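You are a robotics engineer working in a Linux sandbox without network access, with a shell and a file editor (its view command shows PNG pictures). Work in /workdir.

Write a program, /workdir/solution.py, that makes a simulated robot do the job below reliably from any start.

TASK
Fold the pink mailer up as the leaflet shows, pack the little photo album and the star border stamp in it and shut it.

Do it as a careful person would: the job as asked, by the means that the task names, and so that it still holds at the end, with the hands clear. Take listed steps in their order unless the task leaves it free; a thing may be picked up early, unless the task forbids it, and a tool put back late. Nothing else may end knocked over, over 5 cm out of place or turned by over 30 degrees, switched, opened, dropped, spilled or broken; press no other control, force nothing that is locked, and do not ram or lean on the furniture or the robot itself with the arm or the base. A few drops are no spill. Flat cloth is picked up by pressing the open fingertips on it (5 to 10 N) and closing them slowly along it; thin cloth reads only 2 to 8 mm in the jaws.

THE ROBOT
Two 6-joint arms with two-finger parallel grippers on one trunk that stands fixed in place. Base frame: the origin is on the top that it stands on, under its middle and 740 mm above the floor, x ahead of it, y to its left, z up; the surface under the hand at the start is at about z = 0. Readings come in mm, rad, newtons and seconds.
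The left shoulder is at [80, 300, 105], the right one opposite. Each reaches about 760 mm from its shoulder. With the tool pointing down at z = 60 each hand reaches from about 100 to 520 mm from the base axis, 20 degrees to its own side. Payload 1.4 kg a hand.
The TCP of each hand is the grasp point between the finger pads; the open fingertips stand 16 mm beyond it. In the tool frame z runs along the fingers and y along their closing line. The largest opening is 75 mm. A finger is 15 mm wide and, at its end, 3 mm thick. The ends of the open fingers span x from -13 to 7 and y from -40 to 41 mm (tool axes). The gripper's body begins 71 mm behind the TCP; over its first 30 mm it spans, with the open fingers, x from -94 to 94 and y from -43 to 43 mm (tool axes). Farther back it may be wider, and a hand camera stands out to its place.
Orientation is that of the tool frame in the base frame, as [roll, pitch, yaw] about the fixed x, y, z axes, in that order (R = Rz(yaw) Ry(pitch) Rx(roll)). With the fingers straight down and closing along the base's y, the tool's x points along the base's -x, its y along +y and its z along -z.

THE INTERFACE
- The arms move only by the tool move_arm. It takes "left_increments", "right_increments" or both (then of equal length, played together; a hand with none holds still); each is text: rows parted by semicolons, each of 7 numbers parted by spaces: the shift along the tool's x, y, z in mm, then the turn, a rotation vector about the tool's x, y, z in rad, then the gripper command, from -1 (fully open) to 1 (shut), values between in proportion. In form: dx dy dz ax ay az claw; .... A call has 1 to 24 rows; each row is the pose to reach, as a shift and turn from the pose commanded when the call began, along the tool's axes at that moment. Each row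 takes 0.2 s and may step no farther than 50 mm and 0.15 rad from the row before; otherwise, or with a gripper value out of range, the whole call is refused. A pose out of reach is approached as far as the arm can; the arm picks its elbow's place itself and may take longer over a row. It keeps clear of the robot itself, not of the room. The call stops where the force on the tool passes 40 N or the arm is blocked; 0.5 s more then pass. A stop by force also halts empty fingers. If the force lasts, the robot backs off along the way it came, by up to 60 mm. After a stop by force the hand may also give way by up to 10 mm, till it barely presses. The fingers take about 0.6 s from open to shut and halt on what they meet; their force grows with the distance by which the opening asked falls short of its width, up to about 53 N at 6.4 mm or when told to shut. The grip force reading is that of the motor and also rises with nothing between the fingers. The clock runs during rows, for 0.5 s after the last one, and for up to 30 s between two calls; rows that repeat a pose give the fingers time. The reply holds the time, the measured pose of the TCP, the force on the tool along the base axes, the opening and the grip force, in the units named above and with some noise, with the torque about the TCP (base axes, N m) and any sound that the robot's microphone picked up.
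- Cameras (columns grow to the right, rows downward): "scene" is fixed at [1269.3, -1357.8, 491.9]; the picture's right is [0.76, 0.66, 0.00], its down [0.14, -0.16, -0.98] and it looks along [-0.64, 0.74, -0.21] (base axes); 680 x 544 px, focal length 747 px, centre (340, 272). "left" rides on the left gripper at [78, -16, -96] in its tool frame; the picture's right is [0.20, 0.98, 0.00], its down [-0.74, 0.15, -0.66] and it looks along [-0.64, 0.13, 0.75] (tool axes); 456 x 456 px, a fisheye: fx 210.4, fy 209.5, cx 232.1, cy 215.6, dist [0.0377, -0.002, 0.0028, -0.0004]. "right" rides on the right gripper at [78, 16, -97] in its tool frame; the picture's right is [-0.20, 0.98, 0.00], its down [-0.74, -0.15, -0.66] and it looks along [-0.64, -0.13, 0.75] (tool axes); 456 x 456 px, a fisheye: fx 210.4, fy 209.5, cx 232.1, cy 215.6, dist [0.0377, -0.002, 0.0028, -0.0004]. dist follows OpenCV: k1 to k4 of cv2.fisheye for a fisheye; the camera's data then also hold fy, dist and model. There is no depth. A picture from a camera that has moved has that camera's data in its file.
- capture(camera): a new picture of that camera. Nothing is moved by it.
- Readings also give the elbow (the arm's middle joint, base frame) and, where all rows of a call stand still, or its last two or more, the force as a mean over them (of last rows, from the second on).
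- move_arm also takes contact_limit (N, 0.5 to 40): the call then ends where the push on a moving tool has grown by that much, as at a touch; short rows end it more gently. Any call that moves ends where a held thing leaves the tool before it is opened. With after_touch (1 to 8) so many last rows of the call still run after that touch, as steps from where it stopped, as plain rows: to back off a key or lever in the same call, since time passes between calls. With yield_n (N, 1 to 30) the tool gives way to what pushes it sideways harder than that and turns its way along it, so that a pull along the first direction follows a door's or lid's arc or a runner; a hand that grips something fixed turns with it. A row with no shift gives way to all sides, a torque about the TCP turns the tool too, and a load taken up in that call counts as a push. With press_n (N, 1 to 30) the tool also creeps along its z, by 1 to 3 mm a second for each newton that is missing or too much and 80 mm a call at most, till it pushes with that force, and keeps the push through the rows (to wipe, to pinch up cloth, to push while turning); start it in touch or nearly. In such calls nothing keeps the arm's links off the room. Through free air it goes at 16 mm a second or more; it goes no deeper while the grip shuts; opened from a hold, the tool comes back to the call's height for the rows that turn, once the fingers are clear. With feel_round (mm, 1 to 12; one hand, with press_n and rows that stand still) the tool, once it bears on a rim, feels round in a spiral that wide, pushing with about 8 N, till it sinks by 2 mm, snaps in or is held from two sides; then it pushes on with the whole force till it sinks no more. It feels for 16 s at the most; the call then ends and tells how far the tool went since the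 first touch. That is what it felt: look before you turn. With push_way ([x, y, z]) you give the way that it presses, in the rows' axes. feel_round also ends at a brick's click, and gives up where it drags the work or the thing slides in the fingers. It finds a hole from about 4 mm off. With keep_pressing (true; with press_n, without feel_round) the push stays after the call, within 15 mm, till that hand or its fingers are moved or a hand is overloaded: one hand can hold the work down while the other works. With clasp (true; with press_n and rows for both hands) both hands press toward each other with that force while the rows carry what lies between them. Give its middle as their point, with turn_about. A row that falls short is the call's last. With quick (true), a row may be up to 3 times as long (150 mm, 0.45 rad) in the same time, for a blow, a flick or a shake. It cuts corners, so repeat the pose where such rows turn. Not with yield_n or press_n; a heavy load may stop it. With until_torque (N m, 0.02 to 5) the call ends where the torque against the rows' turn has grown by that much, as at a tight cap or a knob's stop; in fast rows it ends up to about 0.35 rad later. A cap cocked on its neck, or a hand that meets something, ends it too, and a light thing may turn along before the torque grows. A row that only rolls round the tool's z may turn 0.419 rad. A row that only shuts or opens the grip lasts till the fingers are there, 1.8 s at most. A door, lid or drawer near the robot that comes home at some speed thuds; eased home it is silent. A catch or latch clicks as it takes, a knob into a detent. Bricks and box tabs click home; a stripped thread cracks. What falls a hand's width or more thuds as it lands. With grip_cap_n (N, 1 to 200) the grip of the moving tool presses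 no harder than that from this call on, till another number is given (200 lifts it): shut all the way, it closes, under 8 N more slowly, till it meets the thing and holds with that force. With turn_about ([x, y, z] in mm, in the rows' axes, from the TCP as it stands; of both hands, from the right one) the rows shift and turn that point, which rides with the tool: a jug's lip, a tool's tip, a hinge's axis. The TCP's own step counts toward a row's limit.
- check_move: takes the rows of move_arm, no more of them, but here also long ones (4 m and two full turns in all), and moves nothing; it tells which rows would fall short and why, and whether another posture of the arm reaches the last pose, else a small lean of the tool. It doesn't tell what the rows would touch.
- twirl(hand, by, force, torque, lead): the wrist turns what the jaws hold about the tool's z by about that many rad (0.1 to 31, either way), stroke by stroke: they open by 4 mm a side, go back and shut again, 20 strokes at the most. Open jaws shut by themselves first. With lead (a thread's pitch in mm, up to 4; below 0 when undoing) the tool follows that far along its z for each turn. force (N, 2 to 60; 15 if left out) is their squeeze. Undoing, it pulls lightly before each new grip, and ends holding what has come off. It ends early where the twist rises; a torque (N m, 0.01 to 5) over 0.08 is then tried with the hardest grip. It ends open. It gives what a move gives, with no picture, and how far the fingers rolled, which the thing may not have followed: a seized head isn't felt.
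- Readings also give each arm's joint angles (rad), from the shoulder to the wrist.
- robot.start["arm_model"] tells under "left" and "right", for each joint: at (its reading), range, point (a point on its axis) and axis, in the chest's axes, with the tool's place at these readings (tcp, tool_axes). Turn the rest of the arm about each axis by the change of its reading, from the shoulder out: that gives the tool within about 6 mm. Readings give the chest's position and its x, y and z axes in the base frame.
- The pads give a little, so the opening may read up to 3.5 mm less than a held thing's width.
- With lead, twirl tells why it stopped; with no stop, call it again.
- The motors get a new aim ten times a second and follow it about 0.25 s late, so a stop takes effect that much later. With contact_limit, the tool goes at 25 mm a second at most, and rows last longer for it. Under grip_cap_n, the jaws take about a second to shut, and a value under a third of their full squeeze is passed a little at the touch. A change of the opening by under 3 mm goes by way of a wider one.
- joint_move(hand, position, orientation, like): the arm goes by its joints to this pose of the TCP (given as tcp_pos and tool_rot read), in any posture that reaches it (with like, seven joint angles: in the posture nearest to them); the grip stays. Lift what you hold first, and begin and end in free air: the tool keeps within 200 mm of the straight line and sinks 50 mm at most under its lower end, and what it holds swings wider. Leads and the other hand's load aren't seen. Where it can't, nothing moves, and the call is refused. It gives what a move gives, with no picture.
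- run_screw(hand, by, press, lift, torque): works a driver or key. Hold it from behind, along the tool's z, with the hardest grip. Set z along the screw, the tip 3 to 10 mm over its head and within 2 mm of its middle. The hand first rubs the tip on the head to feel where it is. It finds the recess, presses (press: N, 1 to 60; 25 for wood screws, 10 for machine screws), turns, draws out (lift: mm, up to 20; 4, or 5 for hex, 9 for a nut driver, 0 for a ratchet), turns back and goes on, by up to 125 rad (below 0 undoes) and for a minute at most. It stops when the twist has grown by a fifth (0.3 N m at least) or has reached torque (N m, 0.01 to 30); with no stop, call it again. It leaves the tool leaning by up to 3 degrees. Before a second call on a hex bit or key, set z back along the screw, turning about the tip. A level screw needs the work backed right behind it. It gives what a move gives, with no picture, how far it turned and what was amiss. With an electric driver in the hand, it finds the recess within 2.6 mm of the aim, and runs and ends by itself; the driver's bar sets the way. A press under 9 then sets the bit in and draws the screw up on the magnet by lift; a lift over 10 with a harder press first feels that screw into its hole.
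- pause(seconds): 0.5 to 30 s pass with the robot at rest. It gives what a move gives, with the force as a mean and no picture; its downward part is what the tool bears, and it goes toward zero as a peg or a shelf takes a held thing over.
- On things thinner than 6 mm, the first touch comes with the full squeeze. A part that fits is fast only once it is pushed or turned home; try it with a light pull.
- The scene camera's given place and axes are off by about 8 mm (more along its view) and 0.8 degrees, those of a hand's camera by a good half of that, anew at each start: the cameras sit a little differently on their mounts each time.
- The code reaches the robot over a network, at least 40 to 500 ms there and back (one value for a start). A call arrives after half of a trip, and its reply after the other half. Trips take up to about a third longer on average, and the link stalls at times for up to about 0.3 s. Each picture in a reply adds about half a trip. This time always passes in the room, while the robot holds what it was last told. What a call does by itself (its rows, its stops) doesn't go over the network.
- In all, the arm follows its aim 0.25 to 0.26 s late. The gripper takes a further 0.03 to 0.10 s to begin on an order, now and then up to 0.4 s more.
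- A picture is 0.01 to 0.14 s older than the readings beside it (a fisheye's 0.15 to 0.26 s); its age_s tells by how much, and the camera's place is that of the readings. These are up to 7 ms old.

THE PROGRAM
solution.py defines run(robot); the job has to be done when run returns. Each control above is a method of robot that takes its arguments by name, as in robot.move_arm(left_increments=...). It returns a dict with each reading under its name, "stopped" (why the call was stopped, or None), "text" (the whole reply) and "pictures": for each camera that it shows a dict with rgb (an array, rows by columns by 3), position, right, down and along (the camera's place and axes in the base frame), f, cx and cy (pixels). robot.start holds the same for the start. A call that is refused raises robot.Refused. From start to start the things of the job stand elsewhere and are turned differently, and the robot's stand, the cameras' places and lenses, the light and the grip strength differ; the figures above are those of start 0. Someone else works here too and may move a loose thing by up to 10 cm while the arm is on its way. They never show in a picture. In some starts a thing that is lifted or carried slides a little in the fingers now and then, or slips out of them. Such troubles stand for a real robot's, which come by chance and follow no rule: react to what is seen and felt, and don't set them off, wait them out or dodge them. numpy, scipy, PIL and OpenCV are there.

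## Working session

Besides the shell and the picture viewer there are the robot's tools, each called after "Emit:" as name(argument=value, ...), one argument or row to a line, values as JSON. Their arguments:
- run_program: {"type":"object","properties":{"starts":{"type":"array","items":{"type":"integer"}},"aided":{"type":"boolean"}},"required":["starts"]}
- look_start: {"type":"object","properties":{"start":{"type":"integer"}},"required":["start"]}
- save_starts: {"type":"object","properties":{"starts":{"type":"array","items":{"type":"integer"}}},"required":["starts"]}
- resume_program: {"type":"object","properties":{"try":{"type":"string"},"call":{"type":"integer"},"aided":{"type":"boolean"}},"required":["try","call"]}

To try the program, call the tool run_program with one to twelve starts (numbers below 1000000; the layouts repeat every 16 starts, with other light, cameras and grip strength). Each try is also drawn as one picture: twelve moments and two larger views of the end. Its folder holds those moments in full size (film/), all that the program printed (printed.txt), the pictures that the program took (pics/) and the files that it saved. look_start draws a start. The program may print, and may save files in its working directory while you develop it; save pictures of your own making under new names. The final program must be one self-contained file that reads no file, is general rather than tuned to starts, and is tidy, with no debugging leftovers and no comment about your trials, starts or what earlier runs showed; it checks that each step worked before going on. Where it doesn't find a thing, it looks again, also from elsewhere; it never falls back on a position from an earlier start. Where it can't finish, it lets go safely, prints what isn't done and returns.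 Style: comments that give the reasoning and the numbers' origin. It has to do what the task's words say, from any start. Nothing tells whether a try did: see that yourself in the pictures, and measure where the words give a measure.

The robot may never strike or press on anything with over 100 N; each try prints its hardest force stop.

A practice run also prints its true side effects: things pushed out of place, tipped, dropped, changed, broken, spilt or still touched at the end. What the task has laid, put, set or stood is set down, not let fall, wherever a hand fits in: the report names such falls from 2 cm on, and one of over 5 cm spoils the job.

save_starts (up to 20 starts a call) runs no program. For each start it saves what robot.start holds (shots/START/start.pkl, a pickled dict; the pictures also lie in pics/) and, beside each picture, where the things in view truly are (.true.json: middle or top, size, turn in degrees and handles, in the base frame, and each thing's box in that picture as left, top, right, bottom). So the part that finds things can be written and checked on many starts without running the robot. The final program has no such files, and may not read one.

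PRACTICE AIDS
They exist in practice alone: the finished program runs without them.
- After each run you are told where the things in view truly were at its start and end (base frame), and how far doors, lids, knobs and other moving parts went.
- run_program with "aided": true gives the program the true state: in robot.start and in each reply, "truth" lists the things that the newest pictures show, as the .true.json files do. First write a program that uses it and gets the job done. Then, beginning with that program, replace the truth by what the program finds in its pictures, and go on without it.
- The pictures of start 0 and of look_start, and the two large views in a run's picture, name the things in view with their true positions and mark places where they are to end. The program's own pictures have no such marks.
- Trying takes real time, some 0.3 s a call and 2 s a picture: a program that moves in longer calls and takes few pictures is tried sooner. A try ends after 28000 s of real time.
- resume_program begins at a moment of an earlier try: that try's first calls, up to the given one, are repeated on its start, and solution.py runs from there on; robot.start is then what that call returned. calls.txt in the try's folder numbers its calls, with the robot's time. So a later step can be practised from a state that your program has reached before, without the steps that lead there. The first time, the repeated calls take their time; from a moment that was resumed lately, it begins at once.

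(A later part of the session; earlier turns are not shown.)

```bash
cd /workdir && cat src/c_flat.py src/d_box.py src/e_items.py src/f_fit.py
```

```text
# ---------------------------------------------------------------- the flat blank

CARD = 3.0
# Half of the blank's outline in its own frame (x to the front wall, y along the creases of the
# front and back walls), in mm, measured on top views of it.
OUTLINE = [(118.8, 0), (118.8, 85), (117, 85), (115.5, 112.5), (102, 137), (66, 137), (58.1, 137),
           (58.1, 152), (54.1, 152), (54, 159), (51.4, 220.4), (-51.4, 220.4), (-54, 159), (-54.1, 152),
           (-58.1, 152), (-58.1, 137), (-66, 137), (-102, 137), (-115.5, 112.5), (-117, 85), (-122, 78),
           (-128.6, 95.5), (-139.6, 109), (-153.5, 120.6), (-168.5, 130.4), (-206.4, 130.4), (-223.3, 77.4),
           (-229, 77), (-229, 71), (-267, 70.5), (-281, 64), (-286, 50), (-286, 0)]
# The sides of that outline that are clean, straight edges with free table beside them.
CLEAN_SIDES = (0, 2, 3, 4, 6, 9, 10, 11, 14, 16, 17, 21, 22, 23, 24, 25)


def outline_samples():
    points, normals = [], []
    for side in (1, -1):
        for i in CLEAN_SIDES:
            a, b = vec(*OUTLINE[i]), vec(*OUTLINE[i + 1])
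            length = np.linalg.norm(b - a)
            way = (b - a) / length
            for x, y in a + np.arange(3, length - 2.9, 3)[:, None] * way:
                on_notch, on_tab = y < 13, y > 219 and 18 < abs(x) < 43
                if not (on_notch or on_tab):
                    points.append((x, side * y, CARD))
                    normals.append((way[1], -side * way[0], 0))
    return np.array(points), np.array(normals)


EDGE_POINTS, EDGE_NORMALS = outline_samples()


def placed(where, points):
    """Points of the mailer's frame in the base frame; where is x, y and the turn in degrees."""
    return np.asarray(points, float) @ rz(where[2]).T + (where[0], where[1], 0)


def top_view(view, xs, ys, z):
    grid = np.stack([*np.meshgrid(xs, ys, indexing="ij"), np.full((len(xs), len(ys)), float(z))], -1)
    pixels = view.pixels(grid).astype(np.float32)
    return cv2.remap(view.rgb, pixels[..., 0], pixels[..., 1], cv2.INTER_LINEAR)


def search_blank(views):
    """Slide and turn the outline over top views: (x, y, turn) and the share of it that is pink."""
    cell, half = 5.0, 62
    xs, ys = np.arange(-260, 800, cell), np.arange(-750, 750, cell)
    votes = 0
    for view in views:
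        rgb = top_view(view, xs, ys, CARD)
        bright = rgb.mean(2)
        # Dark pixels are the robot's own parts or lie outside the picture, and so tell nothing.
        votes = votes + np.where(rgb @ (1, -1.7, 0.7) > 0.2 * bright, 1.0, -0.6) * (bright > 55)
    votes, best = np.clip(votes, -1, 1).astype(np.float32), (-1, None)
    shape = np.array([(x, side * y, 0) for side in (1, -1) for x, y in OUTLINE[::side]])
    for angle in range(-90, 91, 3):
        mask = np.zeros((2 * half + 1,) * 2, np.float32)
        cv2.fillPoly(mask, [np.round(placed((0, 0, angle), shape)[:, 1::-1] / cell + half).astype(np.int32)], 1)
        rim = cv2.dilate(mask, np.ones((9, 9))) - mask
        _, score, _, (j, i) = cv2.minMaxLoc(cv2.matchTemplate(votes, mask - rim, cv2.TM_CCORR))
        best = max(best, (score / (mask + rim).sum(), (xs[i + half], ys[j + half], angle)), key=lambda b: b[0])
    return vec(*best[1]), best[0]


def pink_edges(view, pixels, across, reach):
    """Along each line across, the place where pink ends most sharply, and whether it is a real edge."""
    steps = np.arange(-reach - 2, reach + 2.01, 0.5)
    lines = pixels[:, None] + steps[:, None] * across[:, None]
    pink, bright = view.sample(view.pink, lines), view.sample(view.bright, lines)
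    drop = pink[:, :-4] - pink[:, 4:]
    k, i = np.arange(len(pixels)), drop[:, 2:-2].argmax(1) + 2
    before, peak, after = drop[k, i - 1], drop[k, i], drop[k, i + 1]
    offset = steps[i + 2] + 0.5 * np.clip(0.5 * (before - after) / (before - 2 * peak + after - 1e-9), -1, 1)
    beyond = np.minimum(i + 7, len(steps) - 1)
    real = (peak > 10) & (bright[k, beyond] > 0.6 * bright[k, i - 2]) & (pink[k, beyond] < 0.5 * pink[k, i - 1])
    return pixels + offset[:, None] * across, real


def across_edges(view, points, ways, outward, shift):
    """Pixels of edge points and the unit directions across their edges in the picture."""
    pixels = view.pixels(points, shift)
    across = (view.pixels(points + 0.5 * ways, shift) - pixels)[:, ::-1] * (1, -1)
    across /= np.linalg.norm(across, axis=1, keepdims=True) + 1e-9
    return pixels, across * np.sign(((view.pixels(points + 0.5 * outward, shift) - pixels) * across).sum(1))[:, None]


def fit_camera(view, where, reaches=(24, 16, 10, 6, 4, 3)):
    """The camera's place and axes in the flat blank's frame, or None where the outline doesn't fit."""
    points, outward = placed(where, EDGE_POINTS), EDGE_NORMALS @ rz(where[2]).T
    shift = np.zeros(6)
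    for reach in reaches:
        pixels, across = across_edges(view, points, np.cross(outward, (0, 0, 1)), outward, shift)
        found, real = pink_edges(view, pixels, across, reach)
        if real.sum() < 40:
            return None
        fit = least_squares(
            lambda s: np.r_[((view.pixels(points[real], s) - found[real]) * across[real]).sum(1), s / (4, 4, 4, 15, 15, 8)],
            shift, loss="cauchy", f_scale=reach / 6, max_nfev=12)
        shift = fit.x
    if (abs(fit.fun) < 0.8).sum() < max(50, 0.6 * real.sum()):
        return None
    place, axes = view.shifted(shift)
    return rz(-where[2]) @ (place - (where[0], where[1], 0)), rz(-where[2]) @ axes


def toe_pixel(views):
    """The end of the shut fingers in the picture: what stays dark while the background changes."""
    left, top = 200, 160
    patch = np.percentile([view.rgb[top:top + 70, left:left + 64, 0] for view in views], 75, axis=0)
    darkest = np.minimum.accumulate(patch.min(1) / np.median(patch, axis=1))
    row = np.interp(-(1 + darkest[-1]) / 2, -darkest, np.arange(len(darkest)))
    line = patch[min(int(row) + 3, len(patch) - 1)]
    weight = np.maximum(0, (np.median(line) + line.min()) / 2 - line) + 1e-9
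    return vec(left + weight @ np.arange(len(line)) / weight.sum(), top + row)


def calibrate(arms, shots, touches, where):
    """Fit the arms' errors and the blank's place to camera poses, the fingertips' pixels and touches.

    It gives the blank's place, and for each shot how far the fingertip is from where it should be.
    """
    joints = [inverse(view.arm.side, *view.read) for view, _ in shots]
    loads = [gravity_load(view.arm.side, q) for (view, _), q in zip(shots, joints)]
    toes = [[view for view, _ in shots if view.arm is arm] for arm in arms]
    toes = [(views[0], toe_pixel(views)) for views in toes]
    # The errors' likely sizes, after the interface's description.
    spread = np.repeat([2.5, 0.25, 0.4, 4], [6, 6, 3, 3])

    def misfit(x):
        for arm, errors in zip(arms, x[:36].reshape(2, 18)):
            arm.set_errors(errors)
        tips, errors = [], [x[:18] / spread, x[18:36] / spread]
        for (view, (place, axes)), q, load in zip(shots, joints, loads):
            arm = view.arm
            tip, tool = forward(arm.side, q + arm.offset + arm.give * load)
            seen_tool = rz(x[38]) @ axes @ arm.camera_axes.T
            seen_tip = placed(x[36:], place) - seen_tool @ arm.camera_place
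            tips.append((seen_tip - tip) / 1.3)
            errors.append(np.degrees(turn_of(seen_tool @ tool.T)) / 0.35)
            if view in touches:
                errors.append([((seen_tip + seen_tool @ TOE)[2] - CARD + 0.2) / 0.15])
        for view, pixel in toes:
            toe = view.place + view.axes @ view.arm.camera_axes.T @ (TOE - view.arm.camera_place)
            errors.append((view.pixels(toe) - pixel) / 0.3)
        return np.concatenate(tips + errors)

    start = least_squares(misfit, np.r_[np.zeros(36), where], max_nfev=4).x
    x = least_squares(misfit, start, loss="soft_l1", max_nfev=8).x
    return x[36:], 1.3 * np.linalg.norm(misfit(x)[:3 * len(shots)].reshape(-1, 3), axis=1)


# ---------------------------------------------------------------- the folding mailer

def mirrored(half):
    return half + [(x, -y) for x, y in half[::-1]]


# Each panel: its parent, a point on its crease, the way from the crease into the panel, and its
# corners in the flat blank's frame. The creases lie in the middle of the card's thickness.
PANELS = {
    "base": (None, None, None, mirrored([(56.5, 88.2), (-56.5, 88.2)])),
    "front": ("base", (56.5, 0), (1, 0), mirrored([(118.8, 85), (56.5, 85)])),
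    "back": ("base", (-56.5, 0), (-1, 0), mirrored([(-56.5, 85), (-119, 85)])),
    "lid": ("back", (-119, 0), (-1, 0), mirrored([(-119, 77.2), (-229, 77.2)])),
    "flap": ("lid", (-229, 0), (-1, 0), mirrored([(-229, 71), (-267, 70.5), (-281, 64), (-286, 50)])),
}
for _side in (1, -1):
    for _name, _parent, _corners in (
            ("front ear", "front", [(117, 85), (115.5, 112.5), (102, 137), (60.5, 137), (60.5, 85)]),
            ("back ear", "back", [(-60.5, 85), (-60.5, 137), (-102, 137), (-115.5, 112.5), (-117, 85)]),
            ("outer", "base", [(58.1, 88.2), (58.1, 151.3), (-58.1, 151.3), (-58.1, 88.2)]),
            ("top", ("outer", _side), [(54.1, 151.3), (54.1, 158.1), (-54.1, 158.1), (-54.1, 151.3)]),
            ("inner", ("top", _side), [(54, 158.1), (51.4, 220.4), (-51.4, 220.4), (-54, 158.1)]),
            ("wing", "lid", [(-122, 77.2), (-128.6, 95.5), (-139.6, 109), (-153.5, 120.6), (-168.5, 130.4),
                             (-206.4, 130.4), (-223.3, 77.2)])):
        PANELS[_name, _side] = (_parent, (0, _side * _corners[0][1]), (0, _side),
                                [(x, _side * y) for x, y in _corners[::_side]])


def panel_frames(angles):
    """For each panel the turn and shift that take points of the flat blank to their folded place."""
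    frames = {"base": (np.eye(3), np.zeros(3))}
    for name, (parent, point, way, _) in PANELS.items():
        if parent:
            axes, origin = frames[parent]
            fold, pivot = turn(np.radians(angles.get(name, 0)) * vec(way[1], -way[0], 0)), vec(*point, CARD / 2)
            frames[name] = axes @ fold, origin + axes @ (pivot - fold @ pivot)
    return frames


# ---------------------------------------------------------------- the things to pack

class Item:
    """A flat block, known by its size in mm and the patches of colour on its top."""

    def __init__(self, name, size, patches):
        self.name, self.size, self.patches = name, size, patches

    def painted(self, angle, cell, ground):
        """Its top view on a ground; a patch is its middle's x, its length and width, and its colour."""
        half = abs(rz(angle)[:2, :2]) @ self.size[:2] / 2 + 8
        xs, ys = (cell * np.arange(-int(h / cell), int(h / cell) + 1) for h in half)
        x, y = np.moveaxis(np.stack(np.meshgrid(xs, ys, indexing="ij"), -1) @ rz(angle)[:2, :2], -1, 0)
        rgb = np.full((*x.shape, 3), ground, float)
        for middle, length, width, colour in self.patches:
            cover = np.clip(np.minimum(length / 2 - abs(x - middle), width / 2 - abs(y)) / cell + 0.5, 0, 1)
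            rgb += cover[..., None] * (colour - rgb)
        return rgb

    def match(self, view, floor, xs, ys, angles):
        cell, seen = xs[1] - xs[0], contrasts(top_view(view, xs, ys, floor + self.size[2]))
        best = -1, None
        for angle in angles:
            model = contrasts(self.painted(angle, cell, (150, 85, 90) if floor else 165))
            _, score, _, (j, i) = cv2.minMaxLoc(cv2.matchTemplate(seen, model, cv2.TM_CCOEFF_NORMED))
            if score > best[0]:
                best = score, vec(xs[i + model.shape[0] // 2], ys[j + model.shape[1] // 2], angle)
        return best

    def search(self, view, near=(220, 0), span=(330, 820), floor=0):
        """How well it matches at best (1 is perfectly), and where: x, y and turn."""
        xs, ys = (middle + np.arange(-half, half, 3) for middle, half in zip(near, span))
        x, y, angle = self.match(view, floor, xs, ys, range(0, 360, 8))[1]
        close = np.arange(-85, 86)
        return self.match(view, floor, x + close, y + close, angle + np.arange(-6, 7))


def contrasts(rgb):
    """Brightness and two colour differences as logarithms, so that light and colour cast only add to them."""
    mix = np.float32([[0.3, 3, 0], [0.4, -3, 3], [0.3, 0, -3]])
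    return cv2.GaussianBlur(np.log(np.float32(rgb) + 40) @ mix, (0, 0), 0.7)


ALBUM = Item("album", vec(121, 52, 20),
             [(0, 121, 52, (85, 125, 120)), (-53.5, 14, 52, (40, 38, 40)), (8, 68, 22, (170, 155, 150))])
STAMP = Item("stamp", vec(100, 40, 21),
             [(0, 100, 40, (170, 140, 95)), *((x, size, size, (60, 57, 55)) for x, size in ((-34, 13), (0, 16), (34, 13)))])


def panel_sides(name):
    """A panel's corners, and the direction and outward normal of the side that each one begins."""
    corners = np.array([(x, y, CARD / 2) for x, y in PANELS[name][3]])
    sides = np.roll(corners, -1, 0) - corners
    outward = unit(np.cross(sides, (0, 0, 1)))
    return corners, sides, outward * np.sign(dot(outward, corners - corners.mean(0)))[:, None]


def unit(vectors):
    return vectors / (np.linalg.norm(vectors, axis=-1, keepdims=True) + 1e-9)


def dot(a, b):
    return (a * b).sum(-1)


SIDES = {name: panel_sides(name) for name in PANELS}


def on_panel(name, points):
    corners, _, outward = SIDES[name]
    return (points @ outward.T < dot(corners, outward)).all(-1)


def border_samples():
    """Points every 4 mm round each panel: its number, the point, the way out, and whether the card is cut there."""
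    samples = [(number, corner + part * side, out) for number, name in enumerate(PANELS)
               for corner, side, out in zip(*SIDES[name])
               for part in np.arange(3, np.linalg.norm(side) - 2, 4) / np.linalg.norm(side)]
    panel, points, outward = map(np.array, zip(*samples))
    cut = ~np.any([on_panel(name, points + outward) for name in PANELS], 0)
    x, y = abs(points[:, :2].T)
    on_notch, on_tab = (points[:, 0] > 118) & (y < 13), (y > 219) & (18 < x) & (x < 43)
    # A crease's outer side bulges by about 1 mm beyond the crease line.
    return [column[~on_notch & ~on_tab] for column in (panel, points + outward * ~cut[:, None], outward, cut)]


BORDER_PANEL, BORDER_POINTS, BORDER_OUTWARD, BORDER_CUT = border_samples()


def first_hits(frames, eye, points):
    """How far along each ray from the eye, with 1 at its point, it first meets a panel."""
    nearest = np.full(len(points), np.inf)
    for name, (axes, origin) in frames.items():
        start, rays = (eye - origin) @ axes, (points - eye) @ axes
        parts = (CARD / 2 - start[2]) / (rays[:, 2] + 1e-9)
        hit = (parts > 0) & on_panel(name, start + parts[:, None] * rays)
        nearest[hit] = np.minimum(nearest, parts)[hit]
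    return nearest


class Borders:
    """The points of the folded mailer where, seen from one camera, a pink face must end."""

    def __init__(self, view, where, angles, panels=PANELS):
        self.view, frames = view, panel_frames(angles)
        eye = rz(-where[2]) @ (view.place - (where[0], where[1], 0))
        wanted = np.array([name in panels for name in PANELS])[BORDER_PANEL]
        self.panel, self.flat = BORDER_PANEL[wanted], BORDER_POINTS[wanted]
        axes = np.array([axes for axes, _ in frames.values()])[self.panel]
        normals, outward = axes[..., 2], dot(axes, BORDER_OUTWARD[wanted, None])
        self.flat[:, 2] += CARD / 2 * np.sign(dot(normals, eye - self.points(frames)))
        points = self.points(frames)
        distance, back = np.linalg.norm(eye - points, axis=1), unit(eye - points)
        across = unit(np.cross(np.cross(normals, outward), back))
        across *= np.sign(dot(across, outward))[:, None]
        # Pink ends where the card's brown edge shows, or where no other panel lies behind.
        ends = (BORDER_CUT[wanted] & (dot(outward, back) > 0.3)) | np.isinf(first_hits(frames, eye, points + 3 * across))
        free = first_hits(frames, eye, points - 3 * outward) > 1
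        pixels = view.pixels(placed(where, points))
        shown = (pixels > 6).all(1) & (pixels < np.array(view.pink.shape[::-1]) - 7).all(1)
        keep = ends & free & shown & (abs(dot(normals, back)) > 0.1) & (distance > 45)
        self.panel, self.flat, self.across = self.panel[keep], self.flat[keep], across[keep]
        self.pixels = pixels[keep]
        self.ways = unit(view.pixels(placed(where, points[keep] + self.across)) - self.pixels)

    def points(self, frames):
        axes, origins = (np.array(part)[self.panel] for part in zip(*frames.values()))
        return dot(axes, self.flat[:, None]) + origins

    def edges(self, pixels, reach):
        """The sharpest end of pink within reach of each pixel, and how much of the pink is lost there."""
        steps = np.arange(-reach - 1.5, reach + 1.51, 0.5)
        pink = self.view.sample(self.view.pink, pixels[:, None] + steps[:, None] * self.ways[:, None])
        drop = pink[:, :-6] - pink[:, 6:]
        weights = np.maximum(drop * (1 - 0.3 * (steps[3:-3] / reach) ** 2), 1e-3) ** 8
        weights *= abs(np.arange(weights.shape[1]) - weights.argmax(1)[:, None]) <= 2
        k, i = np.arange(len(pixels)), weights.argmax(1)
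        offset = weights @ steps[3:-3] / weights.sum(1)
        return pixels + offset[:, None] * self.ways, drop[k, i] / (np.maximum(pink[k, i], 0) + 12)

    def support(self, pixels=None):
        """For each point 1 where the picture bears it out, -1 where it doesn't, 0 behind a dark finger."""
        pixels = self.pixels if pixels is None else pixels
        inside = self.view.sample(self.view.votes, pixels - 3 * self.ways)
        sharp = np.clip(8 * (self.edges(pixels, 1.5)[1] - 0.25), -1, 1)
        return np.where(inside > 0, inside * sharp, inside)


def carried_by(names):
    """The panels that move with these."""
    moved = set(names)
    for name, (parent, *_) in PANELS.items():
        if parent in moved:
            moved.add(name)
    return moved


def search_place(views, where, angles, panels, span):
    """The place within span mm, and a third as many degrees, with pink inside the borders and none outside."""
    shifts = np.linspace(-span, span, 13)
    shifts = np.stack(np.meshgrid(shifts, shifts, [0]), -1).reshape(-1, 1, 3)
    turns = where[2] + np.linspace(-span, span, 9) / 3
    scores = np.zeros((len(turns), len(shifts)))
    for view in views:
        borders = Borders(view, where, angles, panels)
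        points, across = borders.points(panel_frames(angles)), borders.across
        for i, angle in enumerate(turns):
            for offset in span * vec(-0.2, -0.1, 0.1, 0.2):
                pixels = view.pixels(placed((*where[:2], angle), points + offset * across) + shifts)
                scores[i] -= np.sign(offset) * view.sample(view.votes, pixels).sum(1)
    i, j = np.unravel_index(scores.argmax(), scores.shape)
    return vec(*(where[:2] + shifts[j, 0, :2]), turns[i])


def search_angle(views, where, angles, name, low, high, panels):
    def score(angle):
        return sum(Borders(view, where, {**angles, name: angle}, panels).support().clip(-0.5).sum() for view in views)
    step = 1 if "lid" in carried_by([name]) else 2
    return float(max(np.arange(low, high + step, step), key=score))


def refine(views, where, angles, loose, panels, reaches):
    """Fit the place and the loose angles to the edges; also the share of the borders that is borne out."""
    start = np.r_[where, [angles.get(name, 0) for name in loose], np.zeros(6 * len(views))]
    # What is known beforehand, in mm and degrees for one pixel of misfit.
    spread = np.r_[10, 10, 5, [3] * len(loose), np.tile([0.06, 0.06, 0.06, 0.25, 0.25, 0.2], len(views))]

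    def unpack(x):
        return x[:3], {**angles, **dict(zip(loose, x[3:]))}

    def project(x):
        frames = panel_frames(unpack(x)[1])
        return [b.view.pixels(placed(x, b.points(frames)), shift)
                for b, shift in zip(borders, x[3 + len(loose):].reshape(-1, 6))]

    def misfit(x):
        errors = np.concatenate([dot(pixels - found, b.ways)[lost > 0.25]
                                 for b, pixels, (found, lost) in zip(borders, project(x), edges)])
        scale = reach / 4
        return np.r_[np.sign(errors) * scale * np.sqrt(np.log1p((errors / scale) ** 2)), (x - start) / spread]

    x = start
    for reach in reaches:
        borders = [Borders(view, *unpack(x), panels) for view in views]
        edges = [b.edges(pixels, reach) for b, pixels in zip(borders, project(x))]
        x = least_squares(misfit, x, max_nfev=6).x
    support = np.concatenate([b.support(pixels) for b, pixels in zip(borders, project(x))])
    return (*unpack(x), support, np.concatenate([b.panel for b in borders]))


def fit_mailer(views, where, angles, unknown, span):
    """The mailer's place and angles; unknown gives the range for those angles that have to be searched."""
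    panels = set(PANELS) - carried_by(unknown)
    loose = [name for name in PANELS if name in unknown or name in ("front", "back") and angles.get(name)]
    while span > 15:
        where, span = search_place(views, where, angles, panels, span), span / 2.5
    where, angles, *_ = refine(views, where, angles, [name for name in loose if name in panels], panels, (8, 4))
    left = list(unknown)
    while left:
        name = left.pop(0)
        angles[name] = search_angle(views, where, angles, name, *unknown[name], carried_by([name]) - carried_by(left))
    return refine(views, where, angles, loose, PANELS, (5, 3))
```

```bash
cd /workdir && cat dev/dbg.py dev/dry.py dev/geo.py dev/mk.sh dev/l.sh dev/mont.py
```

```text
import pickle,time,sys,base64,traceback,zlib
np.set_printoptions(precision=1,suppress=True,linewidth=200)
_LOG=open('log.txt','w')
def log(*a):
    _LOG.write(' '.join(str(x) for x in a)+'\n');_LOG.flush()
NAMES={'front wall':'front','back wall':'back','lid':'lid','tuck flap':'flap'}
SHORT={'front':'F','back':'B','lid':'L','flap':'f'}
for _s,_t in(('right',1),('left',-1)):
    for _n,_k,_z in(('inner wall','inner','in'),('wall top','top','top'),('outer wall','outer','out'),('front ear','front ear','fe'),('back ear','back ear','be'),('lid wing','wing','w')):
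        NAMES[_s+' '+_n]=(_k,_t);SHORT[_k,_t]=_z+'+-'[_t<0]
class D: n=0;where=None;tilt=0;ang={};items={};job=None;view=None
_call=Link.call
def call(s,control,**a):
    D.n+=1
    try: r=_call(s,control,**a)
    except Failed as e: log('   [%d] REFUSED'%D.n,e);raise
    for t in r.get('truth') or []:
        if t['name']=='pink mailer': D.where=vec(*t['centre'][:2],t['yaw']-90);D.tilt=t['tilt']
        elif 'now' in t and t['name'][12:] in NAMES: D.ang[NAMES[t['name'][12:]]]=t['now']
        elif t['name'][-5:] in('album','stamp') and 'centre' in t: D.items[t['name'][-5:]]=(*t['centre'],t['yaw'],t['tilt'])
    for l in r['text'].split('\n'):
        if not l.startswith(('left_','right_','time','chest','taken','truth','every row')) and 'joints allow' not in l and 'stops so far' not in l: log('   [%d]'%D.n,l[:170])
    if control=='capture':
        c=a['camera'];p=r['pictures'][c];cv2.imwrite('v%03d%s.png'%(D.n,c[0]),p['rgb'][...,::-1]);J=D.job
        f=sys._getframe();st=[]
        while f: st.append(f.f_code.co_name);f=f.f_back
        pickle.dump(dict(lens={k:x for k,x in p.items() if k!='rgb'},cam=c,where=D.where,tilt=D.tilt,ang=dict(D.ang),items=dict(D.items),errors={h.name:h.errors for h in J.hands},poses={h.name:(*h.pose(),h.gap()) for h in J.hands},prior=(J.where,dict(J.angles)),stack=st,tag=getattr(D,'tag',None)),open('v%03d.pkl'%D.n,'wb'))
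    return r
Link.call=call
def angs(a,keys=None): return ' '.join('%s=%.0f'%(SHORT[k],x) for k,x in sorted(a.items(),key=str) if (k in keys if keys is not None else abs(x)>2.5 and not(isinstance(k,tuple) and k[0]!='wing' and abs(x-90)<3.5 and a.get(('outer',k[1]),0)>80)))
def st(h,tag=''):
    M=(rz(D.job.where[2])@h.mirror).T
    log('   [%d]'%D.n,tag,h.name[0],h.local()[0],'err',M@(h.pose()[0]-h.aim()[0]),'F',M@h.reading('contact_force'),'gap',h.gap())
def see(tag,*cams):
    D.tag=tag
    for c in cams: D.job.link.call('capture',camera=getattr(c,'name',c))
    D.tag=None;log('[%d]'%D.n,tag,D.where,'tilt %d'%D.tilt if D.tilt>1 else '',angs(D.ang))
def wrap(name,after,owner=None):
    f=getattr(owner,name) if owner else globals()[name]
    def g(*a,**k):
        r=f(*a,**k);after(r,*a,**k);return r
    g.__name__=name
    setattr(owner,name,g) if owner else globals().__setitem__(name,g)
wrap('search_blank',lambda r,*a:log('search',r[0],'%.2f'%r[1],'true',D.where))
wrap('calibrate',lambda r,arms,shots,*a:log('cal',r[0],'true',D.where,'n',len(shots),'miss',r[1].round(0).astype(int),'cam',*[h.errors[15:] for h in arms]))
wrap('search',lambda r,s,*a,**k:log('[%d]'%D.n,s.name,'%.2f'%r[0],r[1],'true',D.items.get(s.name)),Item)
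wrap('feel_down',lambda r,s,*a:st(s,'felt %.1f'%r),Arm)
wrap('choose_grasp',lambda r,*a:r[1] and log('   grasp',r))
def _fit(r,views,where,angles,unknown,span):
    keys=set(unknown)|{k for k in('front','back') if angles.get(k)}
    log('[%d]'%D.n,'fit',views[0].arm.name[0],r[0],'s %.2f n %d'%(r[2].mean(),len(r[2])),angs(r[1],keys),*(['| d',r[0]-D.where-D.bias,angs(D.ang,keys)] if D.where is not None else []))
D.bias=np.zeros(3)
wrap('fit_mailer',_fit)
def _bias(r,*a):
    if D.where is not None: D.bias=r[0]-D.where
wrap('calibrate',_bias)
def mark(J,k):
    s=dict(n=D.n,k=k,job={a:b for a,b in J.__dict__.items() if a not in('link','hands','left','right','places')},places={i.name:p for i,p in J.places.items()},
      hands=[{a:b for a,b in h.__dict__.items() if a not in('link','job','other')} for h in J.hands],readings={a:b for a,b in J.link.readings.items() if a not in('pictures','truth','text')},D=(D.where,D.ang,D.items,D.bias))
    pickle.dump(s,open('mark_%d.pkl'%k,'wb'))
def restore(J):
    s=pickle.loads(base64.b64decode(STATE));D.n=s['n'];J.__dict__.update(s['job']);J.places={i:s['places'][i.name] for i in(ALBUM,STAMP) if i.name in s['places']}
    for h,d in zip(J.hands,s['hands']): h.__dict__.update(d)
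    J.link.readings.update(s['readings']);D.where,D.ang,D.items,D.bias=s['D'];return s['k']
def run(robot):
    J=D.job=Job(robot);first=restore(J) if STATE else 0
    for k,(what,step,*args) in enumerate(plan(J)):
        if k<first: continue
        if k: mark(J,k)
        if k>=LAST: break
        log('==',k,step.__name__,*[getattr(a,"name","") for a in args],'call',D.n,'t=%.0f'%J.link.readings['time'])
        try: attempt(J,step,*args) if RETRY else step(J,*args)
        except Exception as e:
            log('FAIL',repr(e),[(t.name,t.lineno) for t in traceback.extract_tb(e.__traceback__)][1:4]);see('end','left','right','scene');return
    see('END t=%.0f'%J.link.readings['time'],'scene');log(D.items)
"""Dry run against an ideal robot: usage dry.py blank_y yaw ; prints joint margins and clearances per move."""
import os,sys
exec(open('/workdir/dev/geo.py').read())
YB,YAW=float(sys.argv[1]),float(sys.argv[2]);ONLY=sys.argv[3:] 
class Fake:
    Refused=ZeroDivisionError
    start={h+k:v for h in HANDS for k,v in(('_tcp_pos',[398,298*SIDE[h],130]),('_tool_rot',[3.14,0,3.14]),('_opening',75),('_contact_force',[0,0,0]))}
    def __getattr__(s,k): return lambda **a:{'text':'every row is in reach'}
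J=Job(Fake())
Arm.read=lambda s:s.sent
Arm.gap=lambda s:max(2.6,s.opening)
Arm.picture=lambda s:None
def feel(s,d): p,R=s.aim();s.sent=(p-(0,0,10),R);return p[2]-10
Arm.feel_down=feel
search_blank=lambda v:(vec(250,YB,YAW),1)
fit_camera=lambda v,w:1
calibrate=lambda a,s,t,w:(w,[0])
check_held=lambda h,i:0
Item.search=lambda s,v,near=None,*a:(1,vec(250,YB+(330 if s is STAMP else -380),30) if near is None else vec(*near))
CNT={}
def fit_mailer(v,w,a,u,span):
    a=dict(a);CNT[STEP]=n=CNT.get(STEP,0)+1;f=STEP[1].__name__
    for k in u:
        if k=='front': a[k]=0 if f=='lift_front' and n==1 else 37 if f in('lift_front','start_back') else 84 if a.get(('inner',1)) else 53
        elif k=='back': a[k]=65 if f=='start_back' or f=='crease_back' and n<3 else 86 if a.get(('inner',1)) else 82
        elif k in('lid','flap'): a[k]=a.get(k,0)
        else: a[k]=95 if k[0]=='wing' else 86 if n>2 else 0
    return w,a,np.ones(3),0
def play(s,rows,options):
    J.link.clicks+=2;worst=near=low=mast=own=(999,);wide=0
    for i,(tip,R,g) in enumerate(rows):
        s.sent=s.command_for(tip,R);s.opening=g;h=s.name
        if ONLY and STEP[1].__name__ not in ONLY: continue
        worst=min(worst,(*margin(h,tip,R),i))
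        if i%2 and i<len(rows)-1: continue
        S={a.name:shapes(a.name,*a.aim(),a.opening) for a in J.hands}
        near=min(near,min((round(dist(u,v)),a,b,i) for a,u in S['left'].items() for b,v in S['right'].items()))
        low=min(low,min((round(v[:,2].min()),a,i) for a,v in S[h].items() if a[:3]!='fin'))
        mast=min(mast,min((round(dist(v,m)),a,i) for a,v in S[h].items() if a not in('upper','fore','j4') for m in(S[h]['upper'],cyl((60,300*SIDE[h],0),(60,300*SIDE[h],130),45),cyl((-10,0,0),(-10,0,85),55,16),cyl((-10,0,80),(-110,0,500),20))))
        wide=max(wide,max(v[:,1].max() for v in S[h].values()))
    o=['J%d %.0f @%d'%(worst[1],worst[0],worst[2])] if worst[0]<6 else []
    if near[0]<22: o.append('arms %s'%(near,))
    if low[0]<8: o.append('table %s'%(low,))
    if mast[0]<28: o.append('mast %s'%(mast,))
    if wide>YB+570: o.append('wall %.0f'%wide)
    f=sys._getframe()
    while f.f_code.co_name in('play','travel','move','wait','look','withdraw','carry'): f=f.f_back
    if o: print(' ',STEP[1].__name__,s.name[0],f.f_code.co_name,f.f_lineno,*o,'/%d'%len(rows))
    return 24
Arm.play=play
print('== blank',YB,YAW)
for STEP in plan(J): STEP[1](J,*STEP[2:])
import glob,itertools,pickle,json
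for f in sorted(glob.glob('/workdir/src/[a-w]_*.py')): exec(open(f).read())
from scipy.spatial import ConvexHull
np.set_printoptions(precision=1,suppress=True,linewidth=200)
def box(x,y,z): return np.array(list(itertools.product(x,y,z)),float)
def cyl(a,b,r,n=10):
    a,b=vec(*a),vec(*b);d=(b-a)/np.linalg.norm(b-a);u=np.cross(d,(.3,.5,.81));u/=np.linalg.norm(u);v=np.cross(d,u)
    return np.array([p+r*(u*np.cos(t)+v*np.sin(t)) for p in(a,b) for t in np.arange(n)*2*np.pi/n])
def shapes(hand,tip,R,g):
    s=SIDE[hand];S={}
    for k in(1,-1):
        f=np.vstack([box((-6,7),(0,2.5),[0]),box((-34,7),(0,8),[-28]),box((-55,7),(0,17),[-51]),box((-55,7),(0,22),[-64])])
        S['fin%+d'%k]=(f+(0,g/2,0))*(1,k,1)
        S['arm%+d'%k]=(np.vstack([box((-55,0),(0,10),[-51]),box((-97,0),(0,10),[-64])])+(0,g/2,0))*(1,k,1)
    S['body']=box((-94,7),(-45,45),(-68,-94));S['plug']=box((-94,-70),(-15,15),(-90,-118))
    S['motor']=cyl((-44,0,-90),(-44,0,-200),30)
    S['j5']=cyl((-44,0,-182),(-44,0,-183),32)
    S['stalk']=cyl((-15,0,-122),(78,-16*s,-117),5)
    S['cam']=box((70,98),(-16*s-14,-16*s+12),(-105,-133))
    S={k:v@R.T+tip for k,v in S.items()}
    q=inverse(s,tip,R);pl=turn([0,0,-s*q[0]]);sl=vec(q[1],q[1]+q[2]-FOREARM_BEND,q[1]+q[2]+q[3]);P=[ARM_FOOT*(1,s,1)+pl@vec(20,0,105)]
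    for l,a in zip((UPPER_ARM,FOREARM,WRIST_LINK),sl): P.append(P[-1]+pl@vec(l*np.sin(a),0,l*np.cos(a)))
    out=pl@vec(-np.cos(sl[2]),0,np.sin(sl[2]))
    S['j5']=cyl(P[3]+30*out,P[3]+90*out,31)
    S['j4']=cyl(P[2]-35*pl[:,1],P[2]+35*pl[:,1],32)
    up=pl@vec(-np.cos(sl[1]+FOREARM_BEND),0,np.sin(sl[1]+FOREARM_BEND))
    S['fore']=cyl(P[1]+60*up,P[2],30);S['upper']=cyl(P[0],P[1],35)
    return S
def slabs(where,ang):
    o={}
    for n,(A,b) in panel_frames(ang).items():
        c=np.array([(x,y,z) for z in(0,3) for x,y in PANELS[n][3]]);o[n]=placed(where,c@A.T+b)
    return o
from scipy.optimize import nnls
def dist(A,B):
    """Distance of two convex hulls; negative depth where they overlap."""
    ca,cb=A.mean(0),B.mean(0);lo=np.linalg.norm(ca-cb)-np.linalg.norm(A-ca,axis=1).max()-np.linalg.norm(B-cb,axis=1).max()
    if lo>40: return lo
    M=np.zeros((5,len(A)+len(B)));M[:3]=np.vstack([A-ca,-(B-ca)]).T;M[3,:len(A)]=1e4;M[4,len(A):]=1e4
    d=nnls(M,vec(0,0,0,1e4,1e4))[1]
    if d>.02: return d
    return ConvexHull((A[:,None]-B[None]).reshape(-1,3)).equations[:,3].max()
def margin(hand,tip,R):
    q=inverse(SIDE[hand],tip,R);m=np.degrees(np.minimum(q-JOINT_LOW,JOINT_HIGH-q))
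    if np.linalg.norm(forward(SIDE[hand],q)[0]-tip)>1: return -99,0
    return m.min(),m.argmin()+1
def nm(n): return n if isinstance(n,str) else n[0].replace('front ','f').replace('back ','b')+'+-'[n[1]<0]
import re
def report(where,ang,poses,lim=8,tag='',skip='^$'):
    B=slabs(where,ang);B['mast']=cyl((-10,0,0),(-10,0,85),55,16);B['pole']=cyl((-10,0,80),(-110,0,500),20);B['leaflet']=box((-300,-100),(-600,600),(0,300));SS={h:shapes(h,*p) for h,p in poses.items()};o=[]
    for h,S in SS.items():
        m,j=margin(h,*poses[h][:2])
        if m<8: o.append('%s J%d %.0f'%(h[0],j,m))
        for k,v in S.items():
            if v[:,2].min()<lim and not k.startswith('fin'): o.append('%s.%s/table %.0f'%(h[0],k,v[:,2].min()))
            for n,b in B.items():
                d=dist(v,b)
                if d<lim: o.append('%s.%s/%s %.0f'%(h[0],k,nm(n),d))
    if len(SS)==2:
        d,a,b=min((dist(u,v),a,b) for a,u in SS['left'].items() for b,v in SS['right'].items())
        w=np.linalg.norm(np.subtract(*[p[0]-p[1]@vec(44,0,167) for p in poses.values()]))
        o.append('| arms %s/%s %.0f wr %.0f'%(a,b,d,w))
    print(tag,' '.join(x for x in o if not re.search(skip,x)))
def along_x(h): return rz(-90*SIDE[h])@DOWN
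def Wp(w,p,R,g=0,at=vec(0,0,0)): M=rz(w[2]);return placed(w,p)-M@R@at,M@R,g
def overlay(im,view,S,col,sc=1):
    for v in S.values():
        p=view.pixels(v)*sc+(sc-1)/2
        if abs(p).max()<5000: cv2.polylines(im,[cv2.convexHull(np.round(p).astype(np.int32))],True,col,1,cv2.LINE_AA)
#!/bin/bash
# usage: [M=RUNNO_startN:k] [LAST=k] [RETRY=1] dev/mk.sh [extra files]
cd /workdir; cat src/[a-w]_*.py dev/dbg.py "$@" > solution.py
if [ -n "$M" ]; then F=$(ls runs/${M%:*}*/mark_${M#*:}.pkl | head -1); echo "STATE='$(base64 -w0 $F)'" >> solution.py; python3 -c "import pickle;print('$F call',pickle.load(open('$F','rb'))['n'])"; else echo "STATE=None" >> solution.py; fi
echo "LAST=${LAST:-99};RETRY=${RETRY:-0}" >> solution.py
python3 -c "import ast;ast.parse(open('solution.py').read())"; date
#!/bin/bash
# usage: dev/l.sh [width] [grep pattern]
cd /workdir; n=$(ls runs | tail -1 | cut -c1-3); for d in runs/${n}_*; do echo "#### $d"; grep -E "${2:-.}" $d/log.txt | sed 's/  */ /g; s/\[ /[/g' | cut -c1-${1:-170}; grep -v "^$" $d/printed.txt | tail -3 | cut -c1-200; done
import sys,cv2,numpy as np,os
out=sys.argv[1];cols=int(sys.argv[2]);sc=float(sys.argv[3]);fs=sys.argv[4:]
ims=[]
for f in fs:
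    im=cv2.imread(f);im=cv2.resize(im,None,fx=sc,fy=sc,interpolation=cv2.INTER_CUBIC if sc>1 else cv2.INTER_AREA)
    im=(255*(im/255.)**.7).astype('u1');cv2.putText(im,os.path.basename(f)[:-4],(4,16),0,.55,(0,255,255),1);ims.append(im)
h=max(i.shape[0] for i in ims);w=max(i.shape[1] for i in ims)
W=np.zeros((h*-(-len(ims)//cols),w*cols,3),'u1')
for k,i in enumerate(ims): W[k//cols*h:k//cols*h+i.shape[0],k%cols*w:k%cols*w+i.shape[1]]=i
cv2.imwrite(out,W)
```

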